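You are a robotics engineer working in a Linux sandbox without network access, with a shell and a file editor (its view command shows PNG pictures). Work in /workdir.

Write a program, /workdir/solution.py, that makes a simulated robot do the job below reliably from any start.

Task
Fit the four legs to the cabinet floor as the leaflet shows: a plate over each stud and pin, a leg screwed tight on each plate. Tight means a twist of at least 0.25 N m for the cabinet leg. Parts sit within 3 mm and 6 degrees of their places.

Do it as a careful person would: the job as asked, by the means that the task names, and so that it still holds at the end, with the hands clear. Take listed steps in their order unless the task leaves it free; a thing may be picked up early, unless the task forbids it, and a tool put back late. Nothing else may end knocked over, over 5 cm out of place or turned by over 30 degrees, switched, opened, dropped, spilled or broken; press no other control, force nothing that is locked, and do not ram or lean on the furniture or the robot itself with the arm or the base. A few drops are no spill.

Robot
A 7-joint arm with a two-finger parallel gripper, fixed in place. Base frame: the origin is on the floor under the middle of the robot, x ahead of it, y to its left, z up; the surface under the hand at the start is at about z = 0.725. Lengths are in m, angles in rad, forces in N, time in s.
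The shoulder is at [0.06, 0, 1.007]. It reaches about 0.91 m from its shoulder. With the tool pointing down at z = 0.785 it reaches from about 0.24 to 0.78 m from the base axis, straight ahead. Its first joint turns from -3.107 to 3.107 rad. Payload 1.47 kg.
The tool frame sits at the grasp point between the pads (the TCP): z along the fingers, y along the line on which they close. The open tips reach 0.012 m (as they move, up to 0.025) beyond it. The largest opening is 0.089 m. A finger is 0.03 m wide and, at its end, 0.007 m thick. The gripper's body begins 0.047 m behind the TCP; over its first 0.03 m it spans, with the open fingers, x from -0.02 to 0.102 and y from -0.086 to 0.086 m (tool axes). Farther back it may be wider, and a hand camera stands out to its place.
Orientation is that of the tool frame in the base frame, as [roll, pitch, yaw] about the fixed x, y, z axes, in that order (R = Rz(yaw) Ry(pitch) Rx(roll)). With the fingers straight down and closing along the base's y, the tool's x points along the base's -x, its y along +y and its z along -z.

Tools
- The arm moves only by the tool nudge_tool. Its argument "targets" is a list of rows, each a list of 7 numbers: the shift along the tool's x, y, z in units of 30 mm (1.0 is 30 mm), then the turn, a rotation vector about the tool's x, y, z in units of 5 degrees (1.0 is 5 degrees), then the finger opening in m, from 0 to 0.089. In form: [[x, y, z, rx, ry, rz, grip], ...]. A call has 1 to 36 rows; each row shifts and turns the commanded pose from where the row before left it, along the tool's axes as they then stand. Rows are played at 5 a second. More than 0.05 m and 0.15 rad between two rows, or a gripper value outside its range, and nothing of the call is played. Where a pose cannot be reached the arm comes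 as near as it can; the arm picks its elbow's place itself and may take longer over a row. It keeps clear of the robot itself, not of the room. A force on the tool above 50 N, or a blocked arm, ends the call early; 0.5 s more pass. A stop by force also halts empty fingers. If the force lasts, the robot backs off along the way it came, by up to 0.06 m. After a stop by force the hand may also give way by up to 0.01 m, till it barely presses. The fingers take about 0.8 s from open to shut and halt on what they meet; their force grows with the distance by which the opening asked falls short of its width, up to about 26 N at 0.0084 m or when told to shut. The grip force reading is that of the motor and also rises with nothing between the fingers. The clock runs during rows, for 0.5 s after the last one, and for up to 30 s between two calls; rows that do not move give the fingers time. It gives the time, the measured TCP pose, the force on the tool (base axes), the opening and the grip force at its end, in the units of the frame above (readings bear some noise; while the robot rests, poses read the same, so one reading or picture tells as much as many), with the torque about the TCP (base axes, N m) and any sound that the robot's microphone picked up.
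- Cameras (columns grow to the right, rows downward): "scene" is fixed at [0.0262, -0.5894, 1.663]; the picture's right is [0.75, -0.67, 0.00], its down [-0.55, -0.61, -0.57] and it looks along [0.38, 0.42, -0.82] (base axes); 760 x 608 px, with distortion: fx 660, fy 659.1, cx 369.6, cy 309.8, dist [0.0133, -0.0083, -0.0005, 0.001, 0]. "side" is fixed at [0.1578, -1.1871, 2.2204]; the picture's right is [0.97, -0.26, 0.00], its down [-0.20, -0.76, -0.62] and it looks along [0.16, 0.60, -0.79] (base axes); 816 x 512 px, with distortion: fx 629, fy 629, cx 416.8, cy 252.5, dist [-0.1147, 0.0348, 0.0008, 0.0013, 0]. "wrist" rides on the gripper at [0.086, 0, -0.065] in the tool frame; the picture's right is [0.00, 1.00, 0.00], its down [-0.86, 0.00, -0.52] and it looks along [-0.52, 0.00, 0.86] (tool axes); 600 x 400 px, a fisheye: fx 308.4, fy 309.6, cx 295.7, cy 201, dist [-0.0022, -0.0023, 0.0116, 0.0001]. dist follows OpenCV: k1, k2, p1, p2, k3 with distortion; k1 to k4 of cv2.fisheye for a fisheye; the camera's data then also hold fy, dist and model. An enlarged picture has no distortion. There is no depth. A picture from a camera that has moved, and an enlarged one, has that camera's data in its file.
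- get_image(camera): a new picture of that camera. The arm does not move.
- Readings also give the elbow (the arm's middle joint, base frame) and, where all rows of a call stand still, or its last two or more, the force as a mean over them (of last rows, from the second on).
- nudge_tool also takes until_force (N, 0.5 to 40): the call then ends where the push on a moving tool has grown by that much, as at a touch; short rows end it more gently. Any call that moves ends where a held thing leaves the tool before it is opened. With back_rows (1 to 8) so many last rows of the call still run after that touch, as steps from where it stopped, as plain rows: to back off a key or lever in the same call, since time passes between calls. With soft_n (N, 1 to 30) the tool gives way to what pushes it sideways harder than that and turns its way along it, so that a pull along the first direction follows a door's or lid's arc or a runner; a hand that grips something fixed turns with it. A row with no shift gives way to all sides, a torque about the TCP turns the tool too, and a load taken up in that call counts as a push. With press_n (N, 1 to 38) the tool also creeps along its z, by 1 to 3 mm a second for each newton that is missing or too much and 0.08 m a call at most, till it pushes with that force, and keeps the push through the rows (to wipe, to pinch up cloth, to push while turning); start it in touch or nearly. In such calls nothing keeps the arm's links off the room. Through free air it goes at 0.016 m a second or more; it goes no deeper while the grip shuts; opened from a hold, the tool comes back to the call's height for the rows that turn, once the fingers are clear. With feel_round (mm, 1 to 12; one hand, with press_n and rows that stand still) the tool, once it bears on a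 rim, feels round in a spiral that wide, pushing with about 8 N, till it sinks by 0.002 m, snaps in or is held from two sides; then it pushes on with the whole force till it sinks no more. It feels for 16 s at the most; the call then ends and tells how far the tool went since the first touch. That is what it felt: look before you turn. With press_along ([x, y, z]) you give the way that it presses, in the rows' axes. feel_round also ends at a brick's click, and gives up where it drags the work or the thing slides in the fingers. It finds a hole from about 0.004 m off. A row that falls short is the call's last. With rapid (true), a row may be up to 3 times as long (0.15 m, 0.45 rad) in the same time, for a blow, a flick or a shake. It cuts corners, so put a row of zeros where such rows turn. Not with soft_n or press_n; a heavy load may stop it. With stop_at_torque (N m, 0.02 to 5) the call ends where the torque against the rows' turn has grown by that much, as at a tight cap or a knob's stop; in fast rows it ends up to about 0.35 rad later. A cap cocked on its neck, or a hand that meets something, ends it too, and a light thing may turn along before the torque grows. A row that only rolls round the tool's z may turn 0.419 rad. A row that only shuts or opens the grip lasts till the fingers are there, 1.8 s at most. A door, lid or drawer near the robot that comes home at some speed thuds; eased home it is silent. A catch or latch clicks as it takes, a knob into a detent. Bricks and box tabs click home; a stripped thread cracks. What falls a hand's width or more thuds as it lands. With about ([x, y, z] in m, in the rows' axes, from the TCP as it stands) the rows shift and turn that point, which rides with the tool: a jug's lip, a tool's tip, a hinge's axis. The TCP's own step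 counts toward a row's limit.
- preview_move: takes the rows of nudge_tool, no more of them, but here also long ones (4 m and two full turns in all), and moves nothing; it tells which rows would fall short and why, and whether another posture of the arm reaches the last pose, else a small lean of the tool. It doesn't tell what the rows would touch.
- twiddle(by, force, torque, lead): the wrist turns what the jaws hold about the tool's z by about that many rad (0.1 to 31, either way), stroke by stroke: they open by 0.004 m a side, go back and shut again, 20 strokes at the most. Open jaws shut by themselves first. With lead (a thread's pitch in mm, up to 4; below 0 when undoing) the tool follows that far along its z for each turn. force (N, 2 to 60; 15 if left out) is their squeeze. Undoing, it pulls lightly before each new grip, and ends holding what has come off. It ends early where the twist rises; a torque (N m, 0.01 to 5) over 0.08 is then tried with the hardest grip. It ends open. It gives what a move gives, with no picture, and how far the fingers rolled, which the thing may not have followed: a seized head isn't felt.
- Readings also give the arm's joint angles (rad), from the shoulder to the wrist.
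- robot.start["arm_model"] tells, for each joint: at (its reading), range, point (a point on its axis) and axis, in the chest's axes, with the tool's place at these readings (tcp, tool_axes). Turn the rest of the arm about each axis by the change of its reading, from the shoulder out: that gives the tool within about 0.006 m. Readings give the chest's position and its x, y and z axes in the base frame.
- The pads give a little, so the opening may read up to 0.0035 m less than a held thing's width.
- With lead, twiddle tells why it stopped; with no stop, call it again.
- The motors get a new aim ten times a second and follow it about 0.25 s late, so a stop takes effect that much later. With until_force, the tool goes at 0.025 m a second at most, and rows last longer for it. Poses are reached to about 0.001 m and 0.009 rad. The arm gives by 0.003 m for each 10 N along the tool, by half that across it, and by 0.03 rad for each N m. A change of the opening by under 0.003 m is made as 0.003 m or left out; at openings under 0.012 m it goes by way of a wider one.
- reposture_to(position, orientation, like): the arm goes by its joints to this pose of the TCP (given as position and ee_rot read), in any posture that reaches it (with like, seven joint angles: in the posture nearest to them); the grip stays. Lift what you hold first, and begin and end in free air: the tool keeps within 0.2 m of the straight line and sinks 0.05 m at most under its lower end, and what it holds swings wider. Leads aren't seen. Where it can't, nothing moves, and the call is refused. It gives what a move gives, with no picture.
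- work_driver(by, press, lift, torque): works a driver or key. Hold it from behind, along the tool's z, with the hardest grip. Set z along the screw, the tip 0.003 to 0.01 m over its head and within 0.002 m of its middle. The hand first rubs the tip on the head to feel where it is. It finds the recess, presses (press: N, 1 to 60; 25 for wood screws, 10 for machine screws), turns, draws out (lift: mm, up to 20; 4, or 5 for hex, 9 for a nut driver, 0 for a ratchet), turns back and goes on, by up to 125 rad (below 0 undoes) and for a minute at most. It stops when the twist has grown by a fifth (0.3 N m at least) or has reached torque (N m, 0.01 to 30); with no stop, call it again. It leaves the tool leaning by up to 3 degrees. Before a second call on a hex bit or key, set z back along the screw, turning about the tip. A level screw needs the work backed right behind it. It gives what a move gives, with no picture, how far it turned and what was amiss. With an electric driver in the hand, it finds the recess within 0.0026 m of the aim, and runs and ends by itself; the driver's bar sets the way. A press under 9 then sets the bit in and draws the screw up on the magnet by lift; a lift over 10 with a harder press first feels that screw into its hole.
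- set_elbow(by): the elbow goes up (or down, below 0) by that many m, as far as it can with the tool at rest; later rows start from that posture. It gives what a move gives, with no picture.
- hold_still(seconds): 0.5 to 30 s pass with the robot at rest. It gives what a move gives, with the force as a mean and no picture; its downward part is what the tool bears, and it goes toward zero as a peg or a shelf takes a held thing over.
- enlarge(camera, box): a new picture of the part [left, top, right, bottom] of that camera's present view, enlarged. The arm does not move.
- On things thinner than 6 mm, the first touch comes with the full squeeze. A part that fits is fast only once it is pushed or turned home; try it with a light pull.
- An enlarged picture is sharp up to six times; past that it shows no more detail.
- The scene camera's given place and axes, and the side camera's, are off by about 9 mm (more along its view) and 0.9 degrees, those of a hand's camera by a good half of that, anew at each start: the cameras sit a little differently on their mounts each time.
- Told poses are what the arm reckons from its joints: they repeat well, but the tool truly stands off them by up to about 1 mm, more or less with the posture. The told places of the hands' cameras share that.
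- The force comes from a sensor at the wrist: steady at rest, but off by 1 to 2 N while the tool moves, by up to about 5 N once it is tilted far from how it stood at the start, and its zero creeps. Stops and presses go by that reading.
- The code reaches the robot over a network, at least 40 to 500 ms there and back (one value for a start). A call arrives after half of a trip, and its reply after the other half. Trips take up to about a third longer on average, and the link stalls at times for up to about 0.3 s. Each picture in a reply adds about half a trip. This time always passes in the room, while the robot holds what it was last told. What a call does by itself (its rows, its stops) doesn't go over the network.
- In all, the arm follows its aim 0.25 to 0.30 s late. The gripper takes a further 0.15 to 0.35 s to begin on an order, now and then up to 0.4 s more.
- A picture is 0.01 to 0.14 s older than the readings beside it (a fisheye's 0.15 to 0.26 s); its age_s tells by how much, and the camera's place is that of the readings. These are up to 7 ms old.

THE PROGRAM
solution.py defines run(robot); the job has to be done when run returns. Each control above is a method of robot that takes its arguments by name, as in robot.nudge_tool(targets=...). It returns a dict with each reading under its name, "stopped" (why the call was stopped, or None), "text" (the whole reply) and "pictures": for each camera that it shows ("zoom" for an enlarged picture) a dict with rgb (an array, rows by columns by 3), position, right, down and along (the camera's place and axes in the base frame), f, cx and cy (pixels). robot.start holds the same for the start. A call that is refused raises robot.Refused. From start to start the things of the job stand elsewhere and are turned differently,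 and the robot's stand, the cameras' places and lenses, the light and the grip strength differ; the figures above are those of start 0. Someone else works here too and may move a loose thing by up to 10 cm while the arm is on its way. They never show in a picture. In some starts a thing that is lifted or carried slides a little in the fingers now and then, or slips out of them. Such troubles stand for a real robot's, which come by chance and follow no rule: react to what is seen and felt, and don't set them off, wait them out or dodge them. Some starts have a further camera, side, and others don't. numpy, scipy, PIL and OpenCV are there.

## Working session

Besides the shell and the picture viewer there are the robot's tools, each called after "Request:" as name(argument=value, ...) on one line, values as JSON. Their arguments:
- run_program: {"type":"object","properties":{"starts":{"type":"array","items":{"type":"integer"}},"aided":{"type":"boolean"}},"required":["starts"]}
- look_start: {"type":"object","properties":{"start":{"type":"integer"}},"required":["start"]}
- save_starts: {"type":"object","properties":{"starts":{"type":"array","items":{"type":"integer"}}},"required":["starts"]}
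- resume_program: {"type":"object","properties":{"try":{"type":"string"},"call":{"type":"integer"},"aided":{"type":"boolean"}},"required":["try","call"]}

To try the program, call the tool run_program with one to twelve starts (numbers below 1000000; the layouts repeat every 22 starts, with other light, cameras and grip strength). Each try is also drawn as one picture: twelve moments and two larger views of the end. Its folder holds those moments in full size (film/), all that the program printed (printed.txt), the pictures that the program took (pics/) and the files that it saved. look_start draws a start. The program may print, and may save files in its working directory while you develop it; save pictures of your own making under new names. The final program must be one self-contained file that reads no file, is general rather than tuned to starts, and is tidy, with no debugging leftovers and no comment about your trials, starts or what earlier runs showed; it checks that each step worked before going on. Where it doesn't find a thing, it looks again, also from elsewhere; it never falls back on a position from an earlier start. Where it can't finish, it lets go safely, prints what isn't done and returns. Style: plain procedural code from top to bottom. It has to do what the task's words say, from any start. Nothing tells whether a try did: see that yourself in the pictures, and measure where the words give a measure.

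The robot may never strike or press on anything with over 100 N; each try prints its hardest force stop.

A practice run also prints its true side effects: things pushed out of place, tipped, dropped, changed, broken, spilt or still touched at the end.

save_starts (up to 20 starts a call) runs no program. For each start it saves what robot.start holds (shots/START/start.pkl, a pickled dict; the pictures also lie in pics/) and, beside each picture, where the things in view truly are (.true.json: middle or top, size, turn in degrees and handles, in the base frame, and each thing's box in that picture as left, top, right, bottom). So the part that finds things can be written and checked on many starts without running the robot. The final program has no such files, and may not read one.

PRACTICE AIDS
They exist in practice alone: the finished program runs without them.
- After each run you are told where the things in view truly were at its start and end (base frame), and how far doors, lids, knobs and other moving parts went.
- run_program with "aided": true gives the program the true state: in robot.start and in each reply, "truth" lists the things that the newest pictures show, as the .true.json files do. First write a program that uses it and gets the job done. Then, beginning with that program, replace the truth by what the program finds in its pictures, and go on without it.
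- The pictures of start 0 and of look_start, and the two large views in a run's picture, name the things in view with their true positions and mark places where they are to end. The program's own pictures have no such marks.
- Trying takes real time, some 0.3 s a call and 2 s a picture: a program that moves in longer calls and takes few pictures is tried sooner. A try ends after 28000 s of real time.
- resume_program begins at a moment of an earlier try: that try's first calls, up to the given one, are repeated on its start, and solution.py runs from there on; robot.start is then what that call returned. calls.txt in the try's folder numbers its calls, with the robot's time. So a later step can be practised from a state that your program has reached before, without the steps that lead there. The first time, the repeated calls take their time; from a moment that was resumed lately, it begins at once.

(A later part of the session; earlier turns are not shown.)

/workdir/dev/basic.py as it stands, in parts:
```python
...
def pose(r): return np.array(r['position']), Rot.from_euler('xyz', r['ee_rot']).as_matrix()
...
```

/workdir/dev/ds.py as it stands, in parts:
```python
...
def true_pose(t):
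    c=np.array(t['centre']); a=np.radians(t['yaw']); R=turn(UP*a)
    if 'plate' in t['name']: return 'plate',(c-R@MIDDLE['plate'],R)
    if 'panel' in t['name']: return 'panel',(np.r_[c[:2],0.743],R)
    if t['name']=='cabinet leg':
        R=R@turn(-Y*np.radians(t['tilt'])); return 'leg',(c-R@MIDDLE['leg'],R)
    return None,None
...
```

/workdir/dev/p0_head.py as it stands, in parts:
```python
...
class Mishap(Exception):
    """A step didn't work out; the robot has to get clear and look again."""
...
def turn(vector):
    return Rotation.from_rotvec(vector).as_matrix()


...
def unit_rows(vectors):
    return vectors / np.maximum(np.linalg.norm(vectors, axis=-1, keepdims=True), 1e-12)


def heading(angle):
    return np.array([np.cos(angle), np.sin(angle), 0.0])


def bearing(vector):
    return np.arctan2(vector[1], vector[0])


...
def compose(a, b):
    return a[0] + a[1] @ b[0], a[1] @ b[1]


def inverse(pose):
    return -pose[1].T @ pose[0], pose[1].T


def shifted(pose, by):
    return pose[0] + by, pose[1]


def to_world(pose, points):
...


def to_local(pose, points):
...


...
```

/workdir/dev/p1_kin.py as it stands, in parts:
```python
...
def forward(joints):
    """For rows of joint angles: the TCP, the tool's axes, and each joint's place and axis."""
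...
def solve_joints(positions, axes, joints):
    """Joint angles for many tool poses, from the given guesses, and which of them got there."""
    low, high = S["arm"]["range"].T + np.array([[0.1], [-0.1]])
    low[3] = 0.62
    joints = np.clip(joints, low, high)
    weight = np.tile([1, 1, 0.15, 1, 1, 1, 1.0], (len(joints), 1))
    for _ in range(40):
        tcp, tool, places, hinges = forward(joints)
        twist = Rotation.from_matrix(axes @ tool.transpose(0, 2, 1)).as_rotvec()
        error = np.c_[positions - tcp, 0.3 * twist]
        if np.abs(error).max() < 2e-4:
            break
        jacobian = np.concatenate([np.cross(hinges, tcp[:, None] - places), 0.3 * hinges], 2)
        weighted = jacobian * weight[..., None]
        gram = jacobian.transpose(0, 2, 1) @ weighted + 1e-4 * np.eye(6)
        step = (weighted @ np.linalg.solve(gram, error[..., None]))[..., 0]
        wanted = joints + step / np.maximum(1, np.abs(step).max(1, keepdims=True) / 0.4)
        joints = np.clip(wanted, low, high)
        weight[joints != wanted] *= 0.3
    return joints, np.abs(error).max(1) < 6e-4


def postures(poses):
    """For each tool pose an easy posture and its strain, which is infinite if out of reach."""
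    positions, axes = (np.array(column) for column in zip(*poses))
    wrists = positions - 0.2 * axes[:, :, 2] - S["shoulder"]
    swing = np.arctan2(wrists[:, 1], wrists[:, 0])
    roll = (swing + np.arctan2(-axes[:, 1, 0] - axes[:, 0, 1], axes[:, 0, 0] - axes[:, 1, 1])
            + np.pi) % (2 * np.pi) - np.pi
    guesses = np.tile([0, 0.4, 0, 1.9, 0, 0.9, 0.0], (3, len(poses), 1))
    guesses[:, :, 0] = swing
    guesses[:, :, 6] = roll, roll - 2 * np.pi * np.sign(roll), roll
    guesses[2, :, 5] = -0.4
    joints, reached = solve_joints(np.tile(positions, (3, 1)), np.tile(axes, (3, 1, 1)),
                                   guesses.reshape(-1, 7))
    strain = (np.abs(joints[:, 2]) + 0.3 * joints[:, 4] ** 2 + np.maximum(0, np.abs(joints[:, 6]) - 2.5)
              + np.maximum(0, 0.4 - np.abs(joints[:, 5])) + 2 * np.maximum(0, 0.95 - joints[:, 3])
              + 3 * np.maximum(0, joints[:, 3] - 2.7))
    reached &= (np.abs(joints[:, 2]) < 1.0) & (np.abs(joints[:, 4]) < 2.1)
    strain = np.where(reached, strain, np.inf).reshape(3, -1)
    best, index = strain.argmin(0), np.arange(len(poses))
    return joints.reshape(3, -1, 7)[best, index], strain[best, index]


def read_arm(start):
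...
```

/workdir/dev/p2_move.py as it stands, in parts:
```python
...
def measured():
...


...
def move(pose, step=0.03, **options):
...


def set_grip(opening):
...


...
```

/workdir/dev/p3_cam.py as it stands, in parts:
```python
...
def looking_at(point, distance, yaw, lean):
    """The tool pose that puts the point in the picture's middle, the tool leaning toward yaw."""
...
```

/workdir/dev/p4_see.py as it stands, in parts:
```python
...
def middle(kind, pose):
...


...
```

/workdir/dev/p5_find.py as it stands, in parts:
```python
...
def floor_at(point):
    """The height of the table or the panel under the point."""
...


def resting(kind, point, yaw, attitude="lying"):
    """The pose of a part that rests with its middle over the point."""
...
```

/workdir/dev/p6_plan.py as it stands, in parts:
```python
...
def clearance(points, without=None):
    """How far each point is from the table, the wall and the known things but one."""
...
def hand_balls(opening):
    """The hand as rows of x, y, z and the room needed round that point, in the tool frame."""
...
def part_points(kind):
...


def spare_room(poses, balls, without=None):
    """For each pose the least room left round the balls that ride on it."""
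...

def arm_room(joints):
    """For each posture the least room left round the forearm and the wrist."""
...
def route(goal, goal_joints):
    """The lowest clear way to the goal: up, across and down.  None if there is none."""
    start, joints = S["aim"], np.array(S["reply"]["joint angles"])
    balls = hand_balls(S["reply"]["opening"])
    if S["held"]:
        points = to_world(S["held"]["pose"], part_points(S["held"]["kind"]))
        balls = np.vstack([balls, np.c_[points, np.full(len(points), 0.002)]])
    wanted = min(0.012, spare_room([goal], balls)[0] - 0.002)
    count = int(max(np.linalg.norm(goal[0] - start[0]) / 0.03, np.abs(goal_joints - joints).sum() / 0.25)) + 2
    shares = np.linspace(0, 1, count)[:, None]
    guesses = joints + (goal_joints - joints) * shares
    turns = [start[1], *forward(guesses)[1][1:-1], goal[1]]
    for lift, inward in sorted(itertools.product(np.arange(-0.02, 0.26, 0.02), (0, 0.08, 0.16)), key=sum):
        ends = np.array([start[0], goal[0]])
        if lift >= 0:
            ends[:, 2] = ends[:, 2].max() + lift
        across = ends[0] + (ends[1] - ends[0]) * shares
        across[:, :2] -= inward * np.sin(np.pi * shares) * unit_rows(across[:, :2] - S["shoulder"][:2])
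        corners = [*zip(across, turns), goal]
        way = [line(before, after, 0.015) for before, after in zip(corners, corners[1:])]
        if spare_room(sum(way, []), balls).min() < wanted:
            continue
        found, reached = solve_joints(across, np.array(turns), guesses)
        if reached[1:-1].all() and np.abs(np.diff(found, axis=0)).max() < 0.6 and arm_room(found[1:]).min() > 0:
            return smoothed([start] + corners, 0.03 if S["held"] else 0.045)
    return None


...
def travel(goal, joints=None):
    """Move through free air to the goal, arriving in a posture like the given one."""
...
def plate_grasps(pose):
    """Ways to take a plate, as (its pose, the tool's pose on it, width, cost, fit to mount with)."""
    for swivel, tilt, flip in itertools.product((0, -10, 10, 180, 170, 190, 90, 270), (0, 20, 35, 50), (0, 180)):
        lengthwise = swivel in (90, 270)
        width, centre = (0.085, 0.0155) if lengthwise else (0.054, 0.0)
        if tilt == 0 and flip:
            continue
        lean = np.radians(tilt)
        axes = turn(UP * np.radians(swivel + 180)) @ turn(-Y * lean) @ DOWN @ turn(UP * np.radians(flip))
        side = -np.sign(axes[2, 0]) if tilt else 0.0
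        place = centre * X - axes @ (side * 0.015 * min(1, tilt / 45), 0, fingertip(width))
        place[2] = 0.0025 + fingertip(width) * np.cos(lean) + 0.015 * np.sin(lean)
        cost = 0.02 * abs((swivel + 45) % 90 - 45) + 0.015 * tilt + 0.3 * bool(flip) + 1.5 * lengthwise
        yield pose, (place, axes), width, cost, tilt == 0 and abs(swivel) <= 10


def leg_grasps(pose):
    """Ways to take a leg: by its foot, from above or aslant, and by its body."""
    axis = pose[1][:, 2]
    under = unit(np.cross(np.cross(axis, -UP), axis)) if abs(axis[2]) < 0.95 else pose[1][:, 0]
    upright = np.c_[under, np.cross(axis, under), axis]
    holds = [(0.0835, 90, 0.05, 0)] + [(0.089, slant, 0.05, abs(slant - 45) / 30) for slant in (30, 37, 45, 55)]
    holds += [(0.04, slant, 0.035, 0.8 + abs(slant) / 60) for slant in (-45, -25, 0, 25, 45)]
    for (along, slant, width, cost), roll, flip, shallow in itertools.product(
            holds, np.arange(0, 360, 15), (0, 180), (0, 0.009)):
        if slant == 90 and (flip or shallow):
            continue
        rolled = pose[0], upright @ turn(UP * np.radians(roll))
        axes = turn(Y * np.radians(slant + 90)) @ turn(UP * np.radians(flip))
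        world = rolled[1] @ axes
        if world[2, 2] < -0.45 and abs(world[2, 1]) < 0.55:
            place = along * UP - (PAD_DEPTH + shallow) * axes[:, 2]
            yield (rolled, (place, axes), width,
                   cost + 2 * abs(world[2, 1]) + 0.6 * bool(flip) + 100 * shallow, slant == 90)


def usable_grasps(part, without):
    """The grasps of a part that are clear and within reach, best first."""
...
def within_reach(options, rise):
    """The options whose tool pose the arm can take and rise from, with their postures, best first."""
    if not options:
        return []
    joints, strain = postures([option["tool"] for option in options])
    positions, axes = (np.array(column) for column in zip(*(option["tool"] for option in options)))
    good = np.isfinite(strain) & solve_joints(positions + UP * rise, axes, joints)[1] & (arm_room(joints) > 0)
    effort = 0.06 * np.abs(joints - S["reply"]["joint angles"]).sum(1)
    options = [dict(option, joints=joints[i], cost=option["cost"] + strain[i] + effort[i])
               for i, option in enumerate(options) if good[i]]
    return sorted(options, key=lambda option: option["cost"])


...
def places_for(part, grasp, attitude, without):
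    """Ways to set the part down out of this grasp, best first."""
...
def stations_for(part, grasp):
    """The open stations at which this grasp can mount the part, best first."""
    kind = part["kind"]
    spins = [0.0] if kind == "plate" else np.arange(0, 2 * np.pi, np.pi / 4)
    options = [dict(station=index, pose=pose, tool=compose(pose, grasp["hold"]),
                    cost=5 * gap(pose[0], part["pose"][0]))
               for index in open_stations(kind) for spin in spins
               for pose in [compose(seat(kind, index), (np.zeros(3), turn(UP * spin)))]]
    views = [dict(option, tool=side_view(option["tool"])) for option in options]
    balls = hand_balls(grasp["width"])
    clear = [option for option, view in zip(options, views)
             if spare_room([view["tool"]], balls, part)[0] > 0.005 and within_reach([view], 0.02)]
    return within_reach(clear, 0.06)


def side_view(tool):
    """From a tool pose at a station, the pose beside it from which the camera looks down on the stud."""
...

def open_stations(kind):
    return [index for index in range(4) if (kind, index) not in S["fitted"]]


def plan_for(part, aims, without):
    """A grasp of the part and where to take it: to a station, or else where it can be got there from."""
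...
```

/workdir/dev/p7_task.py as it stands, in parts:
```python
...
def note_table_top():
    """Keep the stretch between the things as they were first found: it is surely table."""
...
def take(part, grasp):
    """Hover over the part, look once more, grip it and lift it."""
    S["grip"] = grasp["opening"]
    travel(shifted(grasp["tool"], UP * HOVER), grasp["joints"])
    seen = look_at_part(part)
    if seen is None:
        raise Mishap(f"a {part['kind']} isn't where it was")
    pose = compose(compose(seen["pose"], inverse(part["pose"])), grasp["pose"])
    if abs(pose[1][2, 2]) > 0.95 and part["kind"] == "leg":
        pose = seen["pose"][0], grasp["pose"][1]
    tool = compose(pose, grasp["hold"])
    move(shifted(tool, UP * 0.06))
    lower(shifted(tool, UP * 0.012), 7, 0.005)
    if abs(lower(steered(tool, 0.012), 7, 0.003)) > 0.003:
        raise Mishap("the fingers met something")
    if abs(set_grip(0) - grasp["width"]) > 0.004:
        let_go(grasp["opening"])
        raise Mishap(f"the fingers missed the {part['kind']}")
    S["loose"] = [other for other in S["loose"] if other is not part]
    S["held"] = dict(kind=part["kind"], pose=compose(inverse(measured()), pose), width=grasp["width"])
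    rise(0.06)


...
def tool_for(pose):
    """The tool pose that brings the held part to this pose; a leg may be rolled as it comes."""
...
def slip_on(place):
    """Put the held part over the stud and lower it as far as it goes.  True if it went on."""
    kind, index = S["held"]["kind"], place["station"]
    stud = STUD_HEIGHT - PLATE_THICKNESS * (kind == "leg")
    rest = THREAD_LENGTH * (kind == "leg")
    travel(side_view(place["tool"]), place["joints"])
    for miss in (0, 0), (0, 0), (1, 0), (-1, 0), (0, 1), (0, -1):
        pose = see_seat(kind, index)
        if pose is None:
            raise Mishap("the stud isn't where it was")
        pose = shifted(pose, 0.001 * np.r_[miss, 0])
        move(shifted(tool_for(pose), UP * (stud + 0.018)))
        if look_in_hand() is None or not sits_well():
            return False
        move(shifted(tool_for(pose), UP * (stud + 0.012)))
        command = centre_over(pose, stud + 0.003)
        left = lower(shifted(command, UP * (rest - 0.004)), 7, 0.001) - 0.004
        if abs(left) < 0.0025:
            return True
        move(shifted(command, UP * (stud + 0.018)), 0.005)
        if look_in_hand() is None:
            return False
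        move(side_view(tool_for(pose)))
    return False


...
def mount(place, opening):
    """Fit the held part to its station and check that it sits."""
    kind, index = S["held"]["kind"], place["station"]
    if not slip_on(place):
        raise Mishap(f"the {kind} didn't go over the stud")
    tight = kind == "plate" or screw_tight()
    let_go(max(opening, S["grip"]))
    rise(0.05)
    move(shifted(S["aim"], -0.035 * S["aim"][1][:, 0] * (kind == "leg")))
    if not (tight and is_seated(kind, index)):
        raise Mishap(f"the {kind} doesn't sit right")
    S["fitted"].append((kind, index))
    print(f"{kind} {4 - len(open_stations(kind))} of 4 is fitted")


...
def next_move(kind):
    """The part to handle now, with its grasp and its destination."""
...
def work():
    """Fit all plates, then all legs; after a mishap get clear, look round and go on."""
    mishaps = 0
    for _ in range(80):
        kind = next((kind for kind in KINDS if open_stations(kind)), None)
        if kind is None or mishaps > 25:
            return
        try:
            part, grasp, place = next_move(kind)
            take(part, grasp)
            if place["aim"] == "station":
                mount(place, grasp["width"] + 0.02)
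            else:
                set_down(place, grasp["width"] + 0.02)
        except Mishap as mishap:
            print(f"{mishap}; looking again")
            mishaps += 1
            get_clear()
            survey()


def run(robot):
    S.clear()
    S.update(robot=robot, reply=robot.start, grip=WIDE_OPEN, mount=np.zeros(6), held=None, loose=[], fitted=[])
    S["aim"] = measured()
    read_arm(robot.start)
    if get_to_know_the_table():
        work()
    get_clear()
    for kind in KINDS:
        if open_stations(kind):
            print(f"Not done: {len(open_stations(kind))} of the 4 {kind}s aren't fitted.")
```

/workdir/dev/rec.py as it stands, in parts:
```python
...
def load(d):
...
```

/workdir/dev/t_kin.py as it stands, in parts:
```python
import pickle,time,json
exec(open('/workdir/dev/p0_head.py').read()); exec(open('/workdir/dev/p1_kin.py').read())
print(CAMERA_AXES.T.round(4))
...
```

```bash
cd /workdir/dev; cat > t_plan.py <<'E'
from ds import *
import json,pickle
def layout(s):
    T={}
    for f in glob.glob(f'/workdir/shots/{s}/pics/*.true.json'):
        for t in json.load(open(f))['things']: T[(t['name'],tuple(t['centre']))]=t
    return list(T.values())
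def setup(s,rng=None):
    st=pickle.load(open(f'/workdir/shots/{s}/start.pkl','rb')); S.clear(); read_arm(st); T=layout(s)
    S.update(reply=dict(st),held=None,loose=[],fitted=[]); S['aim']=measured()
    for t in T:
        k,p=true_pose(t)
        if k=='panel': S['panel']=p
        elif t['name']=='leaflet':
            R=turn(UP*np.radians((t['yaw']+180)%180-90)); S['leaflet']=(np.r_[t['centre'][:2],0.725]-0.093*R[:,0],R)
    for t in T:
        k,p=true_pose(t)
        if k in KINDS: S['loose'].append(dict(kind=k,pose=resting(k,middle(k,p),bearing(p[1][:,0 if k=='plate' else 2])),score=1))
    if 'leaflet' not in S: S['leaflet']=(np.r_[S['panel'][0][:2],0.725]+0.235*X,np.eye(3))
    note_table_top()
    if rng is not None:
        for part in S['loose']:
            for _ in range(30):
                c=middle(part['kind'],part['pose'])+heading(rng.uniform(0,7))*rng.uniform(0,0.1); p=resting(part['kind'],c,rng.uniform(0,7))
                if floor_at(c)<0.73 and clearance(to_world(p,part_points(part['kind']))+0.011*UP,part).min()>0.008 and gap(c,S['shoulder'])<0.85 and c[0]>0.3: part['pose']=p; break
def jump(pose,q=None,check=True):
    if q is None: q=postures([pose])[0][0]
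    q,ok=solve_joints(pose[0][None],pose[1][None],q[None]); h=0
    if check:
        w=route(pose,q[0]) if ok[0] else None
        if w is None: raise Mishap('no route')
        h=max(p[0][2] for p in w)
    S['aim']=pose; S['reply']['joint angles']=q[0]; return h
def dry(s,rng=None):
    setup(s,rng); out=[]; t0=time.time()
    jump(looking_at(np.array([0.06,0,0.725])+0.52*heading(-0.8),0.47,-0.8,0.545),check=False)
    try:
        for _ in range(30):
            kind=next((k for k in KINDS if open_stations(k)),None)
            if not kind: break
            part,g,pl=next_move(kind); S['reply']['opening']=g['opening']
            out.append(f"{kind[0]}>{pl['aim'][0]}({g['cost']:.1f},{pl['cost']:.1f}")
            jump(shifted(g['tool'],UP*HOVER),g['joints']); jump(shifted(g['tool'],UP*0.06),g['joints'],False)
            S['loose']=[p for p in S['loose'] if p is not part]; S['held']=dict(kind=kind,pose=inverse(g['hold'])); S['reply']['opening']=g['width']
            if pl['aim']=='station':
                h=jump(side_view(pl['tool']),pl['joints']); S['fitted'].append((kind,pl['station'])); jump(shifted(pl['tool'],UP*0.05),pl['joints'],False)
            else:
                h=jump(shifted(pl['tool'],UP*0.06),pl['joints']); S['loose'].append(dict(kind=kind,pose=pl['pose'],score=1)); jump(shifted(pl['tool'],UP*HOVER),pl['joints'],False)
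            S['held']=None; out[-1]+=f",{h*100:.0f})"
    except Mishap as e: out.append(f'FAIL {e} {[(p["kind"],middle(p["kind"],p["pose"]).round(2).tolist()) for p in S["loose"]]}')
    return out,time.time()-t0
if __name__=='__main__':
    for s in map(int,sys.argv[2:]):
        out,t=dry(s%20,np.random.default_rng(s) if s>=20 else None)
        if sys.argv[1]=='v': print(s,' '.join(out),f'{t:.0f}s',flush=True)
        else: print(s,' '.join(o if 'FAIL' in o else o[:3] for o in out),f'{t:.0f}s',flush=True)
E
export OMP_NUM_THREADS=1 OPENBLAS_NUM_THREADS=1; timeout 500 python3 t_plan.py v 0 2 17
```

```text
Traceback (most recent call last):
  File "/workdir/dev/t_plan.py", line 54, in <module>
    out,t=dry(s%20,np.random.default_rng(s) if s>=20 else None)
          ~~~^^^^^^^^^^^^^^^^^^^^^^^^^^^^^^^^^^^^^^^^^^^^^^^^^^
  File "/workdir/dev/t_plan.py", line 41, in dry
    part,g,pl=next_move(kind); S['reply']['opening']=g['opening']
              ~~~~~~~~~^^^^^^
  File "/workdir/dev/p7_task.py", line 321, in next_move
    for part in sorted((part for part in S["loose"] if part["kind"] == kind), key=urgency):
                ~~~~~~^^^^^^^^^^^^^^^^^^^^^^^^^^^^^^^^^^^^^^^^^^^^^^^^^^^^^^^^^^^^^^^^^^^^
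  File "/workdir/dev/p7_task.py", line 318, in urgency
    return -standing, min(gap(middle(kind, part["pose"]), station(index)[0]) for index in range(4))
           ^^^^^^^^^
TypeError: The numpy boolean negative, the `-` operator, is not supported, use the `~` operator or the logical_not function instead.
```

```bash
cd /workdir/dev; sed -i 's/return -standing, min/return not standing, min/' p7_task.py
export OMP_NUM_THREADS=1 OPENBLAS_NUM_THREADS=1; timeout 500 python3 t_plan.py v 0 2 17
```

```text
0 p>s(0.5,0.9,81) p>s(0.3,0.9,81) p>s(0.7,1.3,81) p>l(1.0,0.6,81) p>s(0.3,1.7,81) l>u(0.9,0.5,88) l>s(0.2,1.4,89) l>l(1.3,0.5,82) l>u(0.8,0.4,88) l>s(0.1,1.2,89) l>u(0.8,0.3,88) l>s(0.2,1.5,89) l>u(0.9,0.7,88) l>s(0.2,1.7,89) 14s
2 p>s(0.1,0.9,81) p>s(0.7,1.1,81) p>s(0.2,0.8,81) p>l(0.7,0.9,81) p>s(0.1,1.3,81) l>l(2.3,0.1,82) l>u(1.2,0.4 FAIL no route [('leg', [0.54, 0.35, 0.75]), ('leg', [0.4, -0.43, 0.75]), ('leg', [0.71, 0.11, 0.75])] 5s
17 p>s(0.2,0.8,81) p>s(0.1,0.7,81) p>s(0.2,1.7,81) FAIL no plate can be seen and taken [('plate', [0.87, -0.15, 0.73]), ('leg', [0.46, 0.5, 0.75]), ('leg', [0.76, -0.42, 0.75]), ('leg', [0.64, -0.29, 0.75]), ('leg', [0.6, 0.47, 0.75])] 1s
```

```bash
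cd /workdir/dev; python3 - <<'E'
p='t_plan.py'; s=open(p).read()
s=s.replace("    if 'leaflet' not in S:","    LF={2:(.7675,-.0225,-5.2),5:(.76,-.145,5.2),12:(.81,.0075,-1.7),17:(.78,.165,13.8)}\n    if s in LF: S['leaflet']=(np.r_[LF[s][:2],0.725],turn(UP*np.radians(LF[s][2])))\n    if 'leaflet' not in S:")
s=s.replace("        if w is None: raise Mishap('no route')","        if w is None: raise Mishap(f'no route {ok} from {S[\"aim\"][0]} q {np.round(S[\"reply\"][\"joint angles\"],2)} to {pose[0]} q {q[0].round(2)}')")
open(p,'w').write(s)
E
export OMP_NUM_THREADS=1 OPENBLAS_NUM_THREADS=1; (timeout 550 python3 t_plan.py q 1 2 3 4 5 6 7 8 9 > /tmp/a.txt &  timeout 550 python3 t_plan.py q 10 11 12 13 14 15 16 17 18 19 > /tmp/b.txt; wait); cat /tmp/a.txt /tmp/b.txt
```

```text
1 p>s p>s p>s p>s l>u l>s l>u l>s l>l l>u l>s l>l l>u l>s 15s
2 p>s p>s p>s p>l p>s l>l l>u FAIL no route [ True] from [ 0.5525 -0.271   0.8182] q [-1.11  0.58  0.29  2.1  -1.52 -0.41  0.72] to [ 0.6029 -0.2643  0.8818] q [-0.14  0.73 -0.07  1.36 -0.7   1.4  -1.  ] [('leg', [0.54, 0.35, 0.75]), ('leg', [0.4, -0.43, 0.75]), ('leg', [0.71, 0.11, 0.75])] 6s
3 p>s p>s p>s p>s l>l l>u l>s l>u l>s l>u l>s l>u l>s 15s
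4 p>s p>s p>s FAIL no plate can be seen and taken [('plate', [0.76, 0.16, 0.73]), ('leg', [0.5, 0.3, 0.75]), ('leg', [0.46, -0.46, 0.75]), ('leg', [0.7, -0.47, 0.75]), ('leg', [0.6, 0.34, 0.75])] 1s
5 p>s p>s p>s p>l p>s l>u l>s l>l l>u l>s l>u l>s l>u l>s 14s
6 p>s p>s p>s p>s l>u l>s l>l l>u l>s l>u l>s l>l l>u l>s 15s
7 p>s p>s p>s p>s l>u l>s l>u l>s l>l l>u l>s l>l l>u l>s 18s
8 p>s p>s p>s p>s l>u l>s l>u l>s l>u l>s l>l l>u l>s 14s
9 p>s p>s p>s p>s l>u l>s l>u l>s l>u l>s l>l l>u l>s 14s
10 p>s p>s p>s p>s l>u l>s l>u l>s l>u l>s l>l l>u l>s 14s
11 p>s p>s p>s p>l p>s l>l l>u l>s l>l l>u l>s l>u l>s l>l l>u l>s 18s
12 p>s p>s p>s FAIL no plate can be seen and taken [('plate', [0.69, -0.56, 0.73]), ('leg', [0.52, 0.38, 0.75]), ('leg', [0.51, -0.41, 0.75]), ('leg', [0.52, -0.53, 0.75]), ('leg', [0.67, 0.38, 0.75])] 1s
13 p>s p>s p>s p>s l>u l>s l>l l>u l>s l>u l>s l>l l>u l>s 15s
14 p>s p>s p>s p>l p>s l>u l>s l>u l>s l>u l>s l>l l>u l>s 13s
15 p>s p>s p>l p>s p>s l>u l>s l>u l>s l>u l>s l>l l>u l>s 16s
16 p>s p>s p>s p>l p>s l>u l>s l>u l>s l>u l>s l>u l>s 13s
17 p>s p>s p>l p>s p>s l>u l>s l>u l>s l>l l>u l>s l>u l>s 13s
18 p>s p>s p>s p>l p>s l>u l>s l>u l>s l>u l>s l>u FAIL no route [ True] from [0.5847 0.3132 0.8995] q [ 0.54  0.54 -0.    1.5  -0.    1.1  -1.05] to [ 0.4282 -0.3799  0.8482] q [-1.44  0.5   0.27  2.07 -1.87 -0.53  0.98] [('leg', [0.47, -0.39, 0.75])] 11s
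19 p>s p>s p>s p>s l>u l>s l>u l>s l>l l>u l>s l>u l>s 12s
```

```bash
cd /workdir/dev; cat > t_dbg.py <<'E'
from t_plan import *
for s,c in [(4,(0.76,0.16)),(12,(0.69,-0.56))]:
    setup(s); part=min(S['loose'],key=lambda p:gap(middle(p['kind'],p['pose']),c))
    print(s,part['pose'][0],np.degrees(bearing(part['pose'][1][:,0])),'radial',np.degrees(bearing(part['pose'][0]-S['shoulder'])),'leaflet-local',to_local(S['leaflet'],part['pose'][0]),np.degrees(bearing(S['leaflet'][1][:,0])))
    O=list(plate_grasps(part['pose'])); T=[compose(*o[:2]) for o in O]; q,st=postures(T)
    for o,t,qq,ss in zip(O,T,q,st):
        B=hand_balls(min(0.089,o[2]+0.008)); r=clearance(to_world(t,B[:,:3]),part)-B[:,3]; r2=spare_room([t],hand_balls(o[2]),part)[0]
        if np.isfinite(ss): print('  ',o[2],t[1][:,2].round(2),f'strain {ss:.2f} room {r.min()*1000:.1f} {r2*1000:.1f} at',B[r.argmin(),:3],'hover',solve_joints(t[0][None]+UP*HOVER,t[1][None],qq[None])[1],f'arm {arm_room(qq[None])[0]:.2f} q4 {qq[3]:.2f}')
E
python3 t_dbg.py
```

```text
4 [0.7407 0.1556 0.725 ] 9.0 radial 12.866105158038417 leaflet-local [0.0067 0.1696 0.    ] 0.0
   0.054 [ 0.  0. -1.] strain 0.77 room -32.0 -32.1 at [-0.015  -0.038   0.0208] hover [ True] arm 0.06 q4 0.97
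   0.054 [ 0.  0. -1.] strain 0.40 room -30.7 -30.7 at [-0.05   0.    -0.115] hover [ True] arm 0.06 q4 0.98
   0.054 [ 0.  0. -1.] strain 0.66 room -37.1 -36.7 at [-0.015  -0.038   0.0208] hover [ True] arm 0.06 q4 0.97
   0.054 [ 0.  0. -1.] strain 0.00 room -66.0 -66.0 at [ 0.086  0.    -0.068] hover [ True] arm 0.06 q4 0.98
   0.054 [ 0.34  0.05 -0.94] strain 0.02 room -37.9 -37.9 at [ 0.086  0.    -0.068] hover [ True] arm 0.11 q4 1.56
   0.054 [ 0.34  0.05 -0.94] strain 0.53 room -31.5 -32.1 at [-0.015  -0.038   0.0208] hover [ True] arm 0.11 q4 1.56
   0.054 [ 0.57  0.09 -0.82] strain 0.42 room -29.4 -30.2 at [0.015  0.038  0.0208] hover [ True] arm 0.09 q4 1.78
   0.054 [ 0.57  0.09 -0.82] strain 0.82 room -29.4 -30.2 at [-0.015  -0.038   0.0208] hover [ True] arm 0.09 q4 1.78
   0.054 [ 0.76  0.12 -0.64] strain 0.04 room -24.4 -25.3 at [0.015  0.038  0.0208] hover [ True] arm 0.03 q4 1.89
   0.054 [ 0.76  0.12 -0.64] strain 0.55 room -24.8 -25.3 at [ 0.086  0.    -0.068] hover [ True] arm 0.02 q4 1.88
   0.054 [ 0.  0. -1.] strain 0.00 room -78.4 -78.4 at [ 0.086  0.    -0.068] hover [ True] arm 0.06 q4 0.98
   0.054 [ 0.34 -0.01 -0.94] strain 0.04 room -38.5 -38.5 at [ 0.086  0.    -0.068] hover [ True] arm 0.11 q4 1.55
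   0.054 [ 0.34 -0.01 -0.94] strain 0.28 room -26.0 -27.2 at [-0.015  -0.031   0.0208] hover [ True] arm 0.11 q4 1.55
   0.054 [ 0.57 -0.01 -0.82] strain 0.71 room -23.9 -25.3 at [0.015  0.031  0.0208] hover [ True] arm 0.09 q4 1.74
   0.054 [ 0.57 -0.01 -0.82] strain 0.71 room -23.9 -25.3 at [-0.015  -0.031   0.0208] hover [ True] arm 0.09 q4 1.74
   0.054 [ 0.77 -0.01 -0.64] strain 0.23 room -19.2 -21.2 at [ 0.015  -0.031   0.0208] hover [ True] arm 0.02 q4 1.82
   0.054 [ 0.77 -0.01 -0.64] strain 0.67 room -25.2 -25.2 at [ 0.086  0.    -0.068] hover [ True] arm 0.02 q4 1.82
   0.054 [ 0.  0. -1.] strain 0.00 room -51.4 -51.4 at [ 0.086  0.    -0.068] hover [ True] arm 0.06 q4 0.98
   0.054 [ 0.32  0.11 -0.94] strain 0.03 room -36.5 -36.4 at [0.015  0.038  0.0208] hover [ True] arm 0.11 q4 1.56
   0.054 [ 0.32  0.11 -0.94] strain 0.47 room -36.5 -36.4 at [-0.015  -0.038   0.0208] hover [ True] arm 0.11 q4 1.56
   0.054 [ 0.54  0.19 -0.82] strain 0.48 room -34.3 -34.5 at [0.015  0.038  0.0208] hover [ True] arm 0.09 q4 1.78
   0.054 [ 0.54  0.19 -0.82] strain 0.74 room -34.3 -34.5 at [-0.015  -0.038   0.0208] hover [ True] arm 0.09 q4 1.78
   0.054 [ 0.72  0.25 -0.64] strain 0.08 room -29.4 -29.7 at [0.015  0.038  0.0208] hover [ True] arm 0.04 q4 1.88
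   0.054 [ 0.72  0.25 -0.64] strain 0.52 room -29.4 -29.7 at [-0.015  -0.038   0.0208] hover [ True] arm 0.04 q4 1.87
   0.085 [ 0.  0. -1.] strain 0.36 room -57.4 -57.2 at [ 0.015  -0.0445 -0.0138] hover [ True] arm 0.05 q4 0.77
   0.085 [ 0.  0. -1.] strain 0.36 room -57.4 -57.2 at [-0.015   0.0445 -0.0138] hover [ True] arm 0.05 q4 0.77
   0.085 [-0.05  0.34 -0.94] strain 0.45 room -72.2 -72.0 at [-0.015   0.0817 -0.0578] hover [ True] arm 0.03 q4 0.76
   0.085 [-0.05  0.34 -0.94] strain 0.45 room -72.2 -72.0 at [ 0.015  -0.0817 -0.0578] hover [ True] arm 0.03 q4 0.76
   0.085 [-0.09  0.57 -0.82] strain 0.85 room -83.5 -82.8 at [-0.015   0.0817 -0.0578] hover [ True] arm 0.02 q4 0.62
   0.085 [-0.09  0.57 -0.82] strain 0.85 room -83.5 -82.8 at [ 0.015  -0.0817 -0.0578] hover [ True] arm 0.02 q4 0.62
12 [ 0.7044 -0.5616  0.725 ] 174.0 radial -41.079128090957994 leaflet-local [-0.0887 -0.572   0.    ] -1.7
   0.054 [ 0.74 -0.21 -0.64] strain 0.94 room -6.0 -6.0 at [-0.05   0.    -0.115] hover [ True] arm 0.03 q4 0.69
   0.054 [ 0.74 -0.21 -0.64] strain 0.94 room -24.8 -24.8 at [ 0.086  0.    -0.068] hover [ True] arm 0.03 q4 0.69
```

```bash
cd /workdir/dev; python3 - <<'E'
p='p6_plan.py'; s=open(p).read()
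a=s.index('    turns = [start[1]'); b=s.index('        corners = [*zip')
s=s[:a]+'''    swung, turns = forward(guesses)[:2]
    turns[0], turns[-1] = start[1], goal[1]
    bulge = swung - swung[0] - (swung[-1] - swung[0]) * shares
    for lift, inward, bend in sorted(itertools.product(np.arange(-0.02, 0.26, 0.02), (0, 0.08, 0.16), (0, 1)),
                                     key=lambda way: way @ np.array([1, 0.5, 0.1])):
        ends = np.array([start[0], goal[0]])
        if lift >= 0:
            ends[:, 2] = ends[:, 2].max() + lift
        across = ends[0] + (ends[1] - ends[0]) * shares + bend * bulge
        across[:, :2] -= inward * np.sin(np.pi * shares) * unit_rows(across[:, :2] - S["shoulder"][:2])
'''+s[b:]
s=s.replace('solve_joints(across, np.array(turns), guesses)','solve_joints(across, turns, guesses)')
s=s.replace('''    for swivel, tilt, flip in itertools.product((0, -10, 10, 180, 170, 190, 90, 270), (0, 20, 35, 50), (0, 180)):
''','''    swivels = [base + off for base in (0, 180) for off in (0, -10, 10, -20, 20, -30, 30)] + [90, 270]
    for swivel, tilt, flip in itertools.product(swivels, (0, 20, 32, 42, 52), (0, 180)):
''')
s+='''

def plan_to_make_room(stuck):
    """A neighbour of a part that can't be taken, a grasp of it and a place farther off."""
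    def distance(part):
        return gap(middle(part["kind"], part["pose"]), middle(stuck["kind"], stuck["pose"]))

    for part in sorted(S["loose"], key=distance)[1:3]:
        for grasp in usable_grasps(part, part)[:3] if distance(part) < 0.22 else []:
            for place in places_for(part, grasp, "lying", part):
                if distance(dict(part, pose=place["pose"])) > 0.25:
                    return part, grasp, dict(place, aim="lying")
    return None
'''
open(p,'w').write(s)
p='p7_task.py'; s=open(p).read()
s=s.replace('''    for part in sorted((part for part in S["loose"] if part["kind"] == kind), key=urgency):
        plan = plan_for(part, aims, part)
        if plan:
            return part, *plan
''','''    parts = sorted((part for part in S["loose"] if part["kind"] == kind), key=urgency)
    for part in parts:
        plan = plan_for(part, aims, part)
        if plan:
            return part, *plan
    for plan in filter(None, map(plan_to_make_room, parts)):
        return plan
''')
s=s.replace('''    if abs(set_grip(0) - grasp["width"]) > 0.004:''','''    if not -0.004 < set_grip(0) - grasp["width"] < 0.007:''')
open(p,'w').write(s)
p='p1_kin.py'; s=open(p).read()
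s=s.replace('''    reached &= (np.abs(joints[:, 2]) < 1.0) & (np.abs(joints[:, 4]) < 2.1)
''','''    reached &= (np.abs(joints[:, 2]) < 1.0) & (np.abs(joints[:, 4]) < np.where(joints[:, 5] > 0.25, 2.1, 0.7))
''')
s=s.replace('''    guesses = np.tile([0, 0.4, 0, 1.9, 0, 0.9, 0.0], (3, len(poses), 1))
    guesses[:, :, 0] = swing
    guesses[:, :, 6] = roll, roll - 2 * np.pi * np.sign(roll), roll
    guesses[2, :, 5] = -0.4
''','''    sideways = axes[:, 1, 2] * np.cos(swing) - axes[:, 0, 2] * np.sin(swing)
    guesses = np.tile([0, 0.4, 0, 1.9, 0, 0.9, 0.0], (3, len(poses), 1))
    guesses[:, :, 0] = swing
    guesses[:, :, 6] = roll, roll - 2 * np.pi * np.sign(roll), roll
    guesses[2, :, 5] = -0.4
''') if False else s
open(p,'w').write(s)
p='t_plan.py'; s=open(p).read()
s=s.replace("+0.235*X","+0.3*X").replace('''part,g,pl=next_move(kind);''','''part,g,pl=next_move(kind); kind=part['kind'];''')
open(p,'w').write(s)
E
export OMP_NUM_THREADS=1 OPENBLAS_NUM_THREADS=1; (timeout 550 python3 t_plan.py q 2 4 $(seq 20 2 58) > /tmp/a.txt &  timeout 550 python3 t_plan.py q 12 18 $(seq 21 2 59) > /tmp/b.txt; wait); cat /tmp/a.txt /tmp/b.txt | awk '/FAIL/{print substr($0,1,330); next} {printf "%s:%d:%s ", $1, NF-2, $NF}'
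```

```text
2:15:16s 4:14:15s 20:13:15s 22:13:11s 24:13:14s 26:16:22s 28:14:17s 30:14:15s 32 p>s p>s p>l p>s l>l l>l FAIL no plate can be seen and taken [('plate', [0.66, -0.56, 0.73]), ('leg', [0.49, 0.35, 0.75]), ('leg', [0.75, 0.32, 0.75]), ('leg', [0.67, -0.23, 0.77]), ('leg', [0.59, -0.1, 0.77])] 25s
34:14:14s 36:15:16s 38:15:15s 40:12:13s 42:13:13s 44:17:19s 46 p>s p>s p>s p>s l>l l>u l>s l>l l>u l>s l>u l>s FAIL no leg can be seen and taken [('leg', [0.69, 0.54, 0.75])] 13s
48:13:13s 50:14:14s 52 p>s p>l p>s p>s l>l l>l FAIL no plate can be seen and taken [('plate', [0.69, -0.56, 0.73]), ('leg', [0.52, 0.38, 0.75]), ('leg', [0.71, 0.37, 0.75]), ('leg', [0.64, -0.24, 0.77]), ('leg', [0.61, -0.12, 0.77])] 25s
54:15:16s 56:12:12s 58:15:15s 12 p>s p>s p>s l>l FAIL no plate can be seen and taken [('plate', [0.69, -0.56, 0.73]), ('leg', [0.52, 0.38, 0.75]), ('leg', [0.51, -0.41, 0.75]), ('leg', [0.67, 0.38, 0.75]), ('leg', [0.67, -0.23, 0.77])] 18s
18:13:12s 21:14:17s 23:15:16s 25:13:13s 27:14:15s 29 p>s p>s p>s p>l p>s l>u FAIL no route [ True] from [ 0.3353 -0.2641  0.8244] q [-0.39  0.15 -0.06  3.01  0.54 -0.79  0.4 ] to [ 0.3917 -0.3254  0.8881] q [-0.86  0.74  0.01  1.26  0.14  1.91  0.19] [('leg', [0.58, 0.43, 0.75]), ('leg', [0.45, -0.39, 0.75]), ('leg', [0.45, 0.57, 0.75])] 5s
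31:15:18s 33:15:16s 35:15:15s 37:15:16s 39:14:16s 41:15:15s 43:16:19s 45:16:17s 47:15:16s 49:15:16s 51:14:14s 53:16:18s 55:15:16s 57:16:17s 59:15:17s 
```

```bash
cd /workdir/dev; cat > t_dbg.py <<'E'
from t_plan import *
for s,c,rng in [(12,(0.69,-0.56),None),(6,(0.69,0.54),np.random.default_rng(46))]:
    setup(s,rng); part=min(S['loose'],key=lambda p:gap(middle(p['kind'],p['pose']),c)); S['loose']=[part]
    print(s,part['pose'][0],np.degrees(bearing(part['pose'][1][:,0 if s==12 else 2])),'radial',np.degrees(bearing(part['pose'][0]-S['shoulder'])),gap(middle(part['kind'],part['pose']),S['shoulder']))
    O=list((plate_grasps if s==12 else leg_grasps)(part['pose'])); T=[compose(*o[:2]) for o in O]; q,st=postures(T)
    for o,t,qq,ss in zip(O,T,q,st):
        B=hand_balls(min(0.089,o[2]+0.008)); r=clearance(to_world(t,B[:,:3]),part)-B[:,3]; r2=spare_room([t],hand_balls(o[2]),part)[0]
        if np.isfinite(ss) and t[1][2,0]>0: print('  ',o[2],t[1][:,2].round(2),f'strain {ss:.2f} room {r.min()*1000:.1f} {r2*1000:.1f} at',B[r.argmin(),:3],'hover',solve_joints(t[0][None]+UP*HOVER,t[1][None],qq[None])[1],f'arm {arm_room(qq[None])[0]:.2f} q4 {qq[3]:.2f}')
    G=usable_grasps(part,part); print(len(G))
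    for g in G[:2]: print(len(places_for(part,g,'lying',part)))
E
python3 t_dbg.py
```

```text
12 [ 0.7044 -0.5616  0.725 ] 174.0 radial -41.079128090957994 0.8425133411406611
   0.054 [ 0.76 -0.22 -0.62] strain 0.98 room 1.9 1.0 at [-0.015  -0.031   0.0208] hover [ True] arm 0.08 q4 0.72
   0.054 [ 0.6  -0.29 -0.74] strain 0.81 room 2.1 1.0 at [-0.015  -0.031   0.0208] hover [ True] arm 0.09 q4 0.62
   0.054 [ 0.71 -0.35 -0.62] strain 0.94 room 1.9 1.0 at [-0.015  -0.031   0.0208] hover [ True] arm 0.07 q4 0.85
   0.054 [ 0.54 -0.39 -0.74] strain 0.63 room 2.1 1.0 at [-0.015  -0.031   0.0208] hover [ True] arm 0.08 q4 0.71
   0.054 [ 0.64 -0.46 -0.62] strain 0.60 room 1.9 1.0 at [-0.015  -0.031   0.0208] hover [ True] arm 0.05 q4 0.92
5
85
92
6 [0.6781 0.5837 0.747 ] -71.00048310441615 radial 43.35007728423741 0.8308925587760241
   0.05 [ 0.26  0.59 -0.77] strain 0.25 room -8.4 -7.4 at [-0.015  -0.036   0.0215] hover [ True] arm 0.11 q4 0.97
   0.05 [ 0.26  0.59 -0.77] strain 0.26 room -1.5 -0.5 at [-0.015  -0.036   0.0215] hover [ True] arm 0.12 q4 1.02
   0.05 [ 0.19  0.68 -0.71] strain 0.43 room -9.2 -8.1 at [-0.015  -0.036   0.0215] hover [ True] arm 0.11 q4 0.91
   0.05 [ 0.19  0.68 -0.71] strain 0.36 room -2.8 -1.7 at [-0.015  -0.036   0.0215] hover [ True] arm 0.11 q4 0.97
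   0.05 [ 0.11  0.76 -0.64] strain 0.71 room -9.8 -8.6 at [-0.015  -0.036   0.0215] hover [ True] arm 0.10 q4 0.81
   0.05 [ 0.11  0.76 -0.64] strain 0.60 room -4.1 -2.9 at [-0.015  -0.036   0.0215] hover [ True] arm 0.10 q4 0.87
   0.05 [ 0.01  0.85 -0.53] strain 1.12 room -5.4 -4.1 at [-0.015  -0.036   0.0215] hover [ True] arm 0.08 q4 0.64
   0.035 [ 0.3   0.52 -0.8 ] strain 0.39 room -7.5 -6.3 at [-0.015  -0.0285  0.0238] hover [ True] arm 0.11 q4 0.82
   0.035 [ 0.3   0.52 -0.8 ] strain 0.24 room -0.3 0.9 at [-0.015  -0.0285  0.0238] hover [ True] arm 0.12 q4 0.90
   0.035 [ 0.11  0.76 -0.64] strain 1.00 room -9.2 -7.8 at [-0.015  -0.0285  0.0238] hover [ True] arm 0.09 q4 0.65
   0.035 [ 0.11  0.76 -0.64] strain 0.83 room -3.5 -2.1 at [-0.015  -0.0285  0.0238] hover [ True] arm 0.10 q4 0.74
0
```

```bash
cd /workdir/dev; python3 - <<'E'
p='p1_kin.py'; s=open(p).read()
s=s.replace("    low[3] = 0.62\n","    low[3], high[3] = 0.55, 2.85\n")
open(p,'w').write(s)
p='p6_plan.py'; s=open(p).read()
s=s.replace("np.arange(0, 360, 15), (0, 180), (0, 0.009)","np.arange(0, 360, 7.5), (0, 180), (0, 0.009)").replace("abs(world[2, 1]) < 0.55","abs(world[2, 1]) < 0.68")
s=s.replace('''        if slant == 90 and (flip or shallow):''','''        if slant == 90 and (flip or shallow) or roll % 15 and (slant or abs(axis[2]) > 0.5):''')
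s=s.replace('''    effort = 0.06 * np.abs(joints - S["reply"]["joint angles"]).sum(1)
''','''    effort = 0.06 * np.abs(joints - S["reply"]["joint angles"]).sum(1)
    effort += 0.5 * min(4, max(0, S["failures"] - 1)) * np.random.default_rng(S["failures"]).random(len(options))
''')
a=s.index('    views = [dict(option, tool=side_view'); b=s.index('def open_stations')
s=s[:a]+'''    return [option for option in within_reach(options, 0.035)[:6] if side_view(option, part)]


def side_view(place, without=None):
    """A tool pose beside a station from which the camera sees the stud past the held part."""
    position, axes = place["tool"]
    for offset in (0.058, 0, 0), (0.04, 0.055, 0), (0.04, -0.055, 0), (0.01, 0.07, 0), (0.01, -0.07, 0):
        tool = position + UP * (0.045 if place["kind"] == "plate" else 0.035) - axes @ offset, axes
        if (solve_joints(tool[0][None], axes[None], place["joints"][None])[1][0]
                and spare_room([tool], hand_balls(0.06), without)[0] > 0.005):
            return tool
    return None


'''+s[b:]
s=s.replace('dict(station=index, pose=pose,','dict(kind=kind, station=index, pose=pose,')
open(p,'w').write(s)
p='p7_task.py'; s=open(p).read()
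s=s.replace('''    travel(side_view(place["tool"]), place["joints"])
''','''    beside = side_view(place)
    if beside is None:
        return False
    travel(beside, place["joints"])
''').replace('move(side_view(tool_for(pose)))','move(beside)')
s=s.replace('''    mishaps = 0
''','').replace('''kind is None or mishaps > 25''','''kind is None or S["failures"] > 8''').replace('''            mishaps += 1
''','''            S["failures"] += 1
''').replace('''    S["fitted"].append((kind, index))
''','''    S["fitted"].append((kind, index))
    S["failures"] = 0
''').replace('''held=None, loose=[], fitted=[])''','''held=None, loose=[], fitted=[],
             failures=0)''')
open(p,'w').write(s)
p='t_plan.py'; s=open(p).read()
s=s.replace("side_view(pl['tool'])","side_view(pl)").replace("held=None,loose","failures=0,held=None,loose").replace("shifted(pl['tool'],UP*0.05)","shifted(pl['tool'],UP*0.035)")
open(p,'w').write(s)
E
cat > /workdir/dev/harness.py <<'E'
"""Development harness: runs the parts with logging to notes.txt."""
import sys,glob,time,pickle,traceback,os
os.environ['OMP_NUM_THREADS']='1'; os.environ['OPENBLAS_NUM_THREADS']='1'
sys.path.insert(0,'/workdir/dev')
import numpy as np, cv2
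from rec import Rec
def source(): return ''.join(open(f).read() for f in sorted(glob.glob('/workdir/dev/p[0-9]_*.py')))
def main(robot,entry=None,src=None):
    cv2.setNumThreads(1)
    src=src or source(); open('program.py','w').write(src); g={}; exec(compile(src,'program.py','exec'),g)
    log=open('notes.txt','w',buffering=1); S=g['S']; t0=time.time()
    robot=Rec(robot,log); np.set_printoptions(precision=1,suppress=True,linewidth=200)
    def note(*a): print(f'[{robot.n} {time.time()-t0:.0f}s]',*a,file=log)
    def P(p): return None if p is None else f"{p[0]*1000} rv{g['Rotation'].from_matrix(p[1]).as_rotvec(degrees=True)}"
    def wrap(name,after=None,before=None):
        f=g[name]
        def w(*a,**k):
            if before: before(*a,**k)
            t=time.process_time(); r=f(*a,**k)
            if after: note(name,after(r,*a,**k),f'cpu{time.process_time()-t:.1f}')
            return r
        g[name]=w
    def state():
        pickle.dump((robot.n,{k:v for k,v in S.items() if k not in('robot','reply')}),states); states.flush()
    states=open('states.pkl','wb'); last={}
    f0=g['fit']
    def fit(views,kind,*a,**k):
        r=f0(views,kind,*a,**k); last[kind]=r[1]; return r
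    g['fit']=fit
    part=lambda p:p and f"{p['kind']} {g['middle'](p['kind'],p['pose'])*1000} ax{p['pose'][1][:,0 if p['kind']=='plate' else 2]*100} s{p.get('score',0):.2f}"
    wrap('calibrate',lambda r,i:f"{r} {S['mount']*1000}")
    wrap('solve_mount',lambda r,*a:f"misfit {r[1]*1000:.2f} {P(r[0])}")
    wrap('survey',lambda r,*a:'panel '+str(P(S.get('panel')))+' leaflet '+str(P(S.get('leaflet')))+''.join('\n      '+part(p) for p in S['loose']))
    wrap('next_move',lambda r,k:f"{part(r[0])} -> {r[2]['aim']} {r[2].get('station','')} {r[2]['pose'][0]*1000} costs {r[1]['cost']:.1f} {r[2]['cost']:.1f} w{r[1]['width']} o{r[1]['opening']:.3f} z{r[1]['tool'][1][:,2]*100}",lambda k:state())
    wrap('look_at_part',lambda r,p:f"{part(r)} found {last.get(p['kind'],0):.2f}")
    wrap('look_in_hand',lambda r:f"{r is not None} {S['held']['pose'][0]*1000} x{S['held']['pose'][1][:,0]*100} z{S['held']['pose'][1][:,2]*100} found {last[S['held']['kind']]:.2f}"+(f" reading {(g['measured']()[0]-r[0])*1000}" if r else ''))
    wrap('see_seat',lambda r,k,i:f"{P(r)} { {k:round(v,2) for k,v in last.items() if k in('station','stud','plate')} }")
    wrap('centre_over',lambda r,p,h:f"part off {(g['compose'](g['measured'](),S['held']['pose'])[0]-p[0])*1000} lag {(S['aim'][0]-g['measured']()[0])*1000}")
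    wrap('lower',lambda r,p,*a,**k:f"left {r*1000:.1f} xy {(g['measured']()[0]-p[0])[:2]*1000} F{S['reply']['wrist_force']}")
    wrap('is_seated',lambda r,k,i:f"{r} {last[k]:.2f}")
    for n in g.get('TRACE',['take','set_down','mount','put_back','get_clear','screw_tight']): wrap(n,None,lambda *a,n=n,**k:(note('>',n),setattr(robot,'tag',n)))
    g['print']=lambda *a:(note('PRINT',*a),print(f'[{robot.n}]',*a))
    try: entry(g,robot) if entry else g['run'](robot)
    except Exception: note(traceback.format_exc()); print(traceback.format_exc()[-700:])
    note('END')
E
cat > /workdir/dev/rec.py <<'E'
import pickle, time, numpy as np, cv2
class Rec:
    """Development wrapper: logs every call and keeps the replies."""
    def __init__(s, robot, log):
        s._r=robot; s.start=robot.start; s.Refused=robot.Refused; s.n=0; s.log=log
        s.f=open('log.pkl','wb'); s.tag=''; s.dump('start',{},robot.start)
    def dump(s,name,kw,r):
        r=dict(r,pictures={k:dict(p,rgb=cv2.imencode('.jpg',np.ascontiguousarray(p['rgb']),[1,97,cv2.IMWRITE_JPEG_SAMPLING_FACTOR,cv2.IMWRITE_JPEG_SAMPLING_FACTOR_444])[1]) for k,p in r['pictures'].items()})
        pickle.dump((name,kw,r,s.tag),s.f); s.f.flush()
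    def __getattr__(s,name):
        fn=getattr(s._r,name)
        def call(**kw):
            t=time.time(); s.n+=1
            try: r=fn(**kw)
            except s.Refused as e:
                print(f'  #{s.n} {name} REFUSED {e}',file=s.log); raise
            s.dump(name,kw,r)
            k={a:(b if a!='targets' else len(b)) for a,b in kw.items() if a not in('like','position','orientation','camera')}
            std=('time_s','position','ee_rot','wrist_force','wrist_torque','opening','grip_force','joint angles','elbow','joints allow','chest','stopped','mean force')
            extra=[l[:150] for l in r['text'].split('\n') if not l.startswith(std)]
            k=','.join(f'{a[:6]}={b}' for a,b in k.items())
            if 'position' in r:
                print(f"  #{s.n} {name[:7]} {k} t={r['time_s']} p={r['position']} F={r['wrist_force']} o={r['opening']} q={np.round(r['joint angles'],1).tolist()} {(r['stopped'] or '')[:90]} {extra or ''} ({time.time()-t:.0f}s)",file=s.log)
            else: print(f"  #{s.n} {name} {k} ({time.time()-t:.0f}s)",file=s.log)
            return r
        return call
def load(d):
    out=[]
    with open(d+'/log.pkl','rb') as f:
        while True:
            try: out.append(pickle.load(f))
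            except (EOFError,pickle.UnpicklingError): return out
            for p in out[-1][2]['pictures'].values():
                if p['rgb'].ndim<3: p['rgb']=cv2.imdecode(p['rgb'],1)
E
cat > /workdir/solution.py <<'E'
import sys; sys.path.insert(0,'/workdir/dev')
import harness
def entry(g,robot):
    g['KINDS']; g['work'].__globals__['LIMIT']=1
    nm=g['next_move']
    def next_move(kind):
        if len(g['S']['fitted'])>=2 or robot.n>260: raise SystemExit
        return nm(kind)
    g['next_move']=next_move
    try: g['run'](robot)
    except SystemExit: pass
def run(robot): harness.main(robot,entry)
E
export OMP_NUM_THREADS=1 OPENBLAS_NUM_THREADS=1; (timeout 550 python3 t_plan.py q 12 32 46 > /tmp/a.txt &  timeout 550 python3 t_plan.py q 52 29 0 > /tmp/b.txt; wait); cat /tmp/a.txt /tmp/b.txt | awk '/FAIL/{print substr($0,1,330); next} {printf "%s:%d:%s ", $1, NF-2, $NF}'
```

```text
12:14:11s 32:15:13s 46:15:15s 52:16:14s 29:13:10s 0:14:12s 
```

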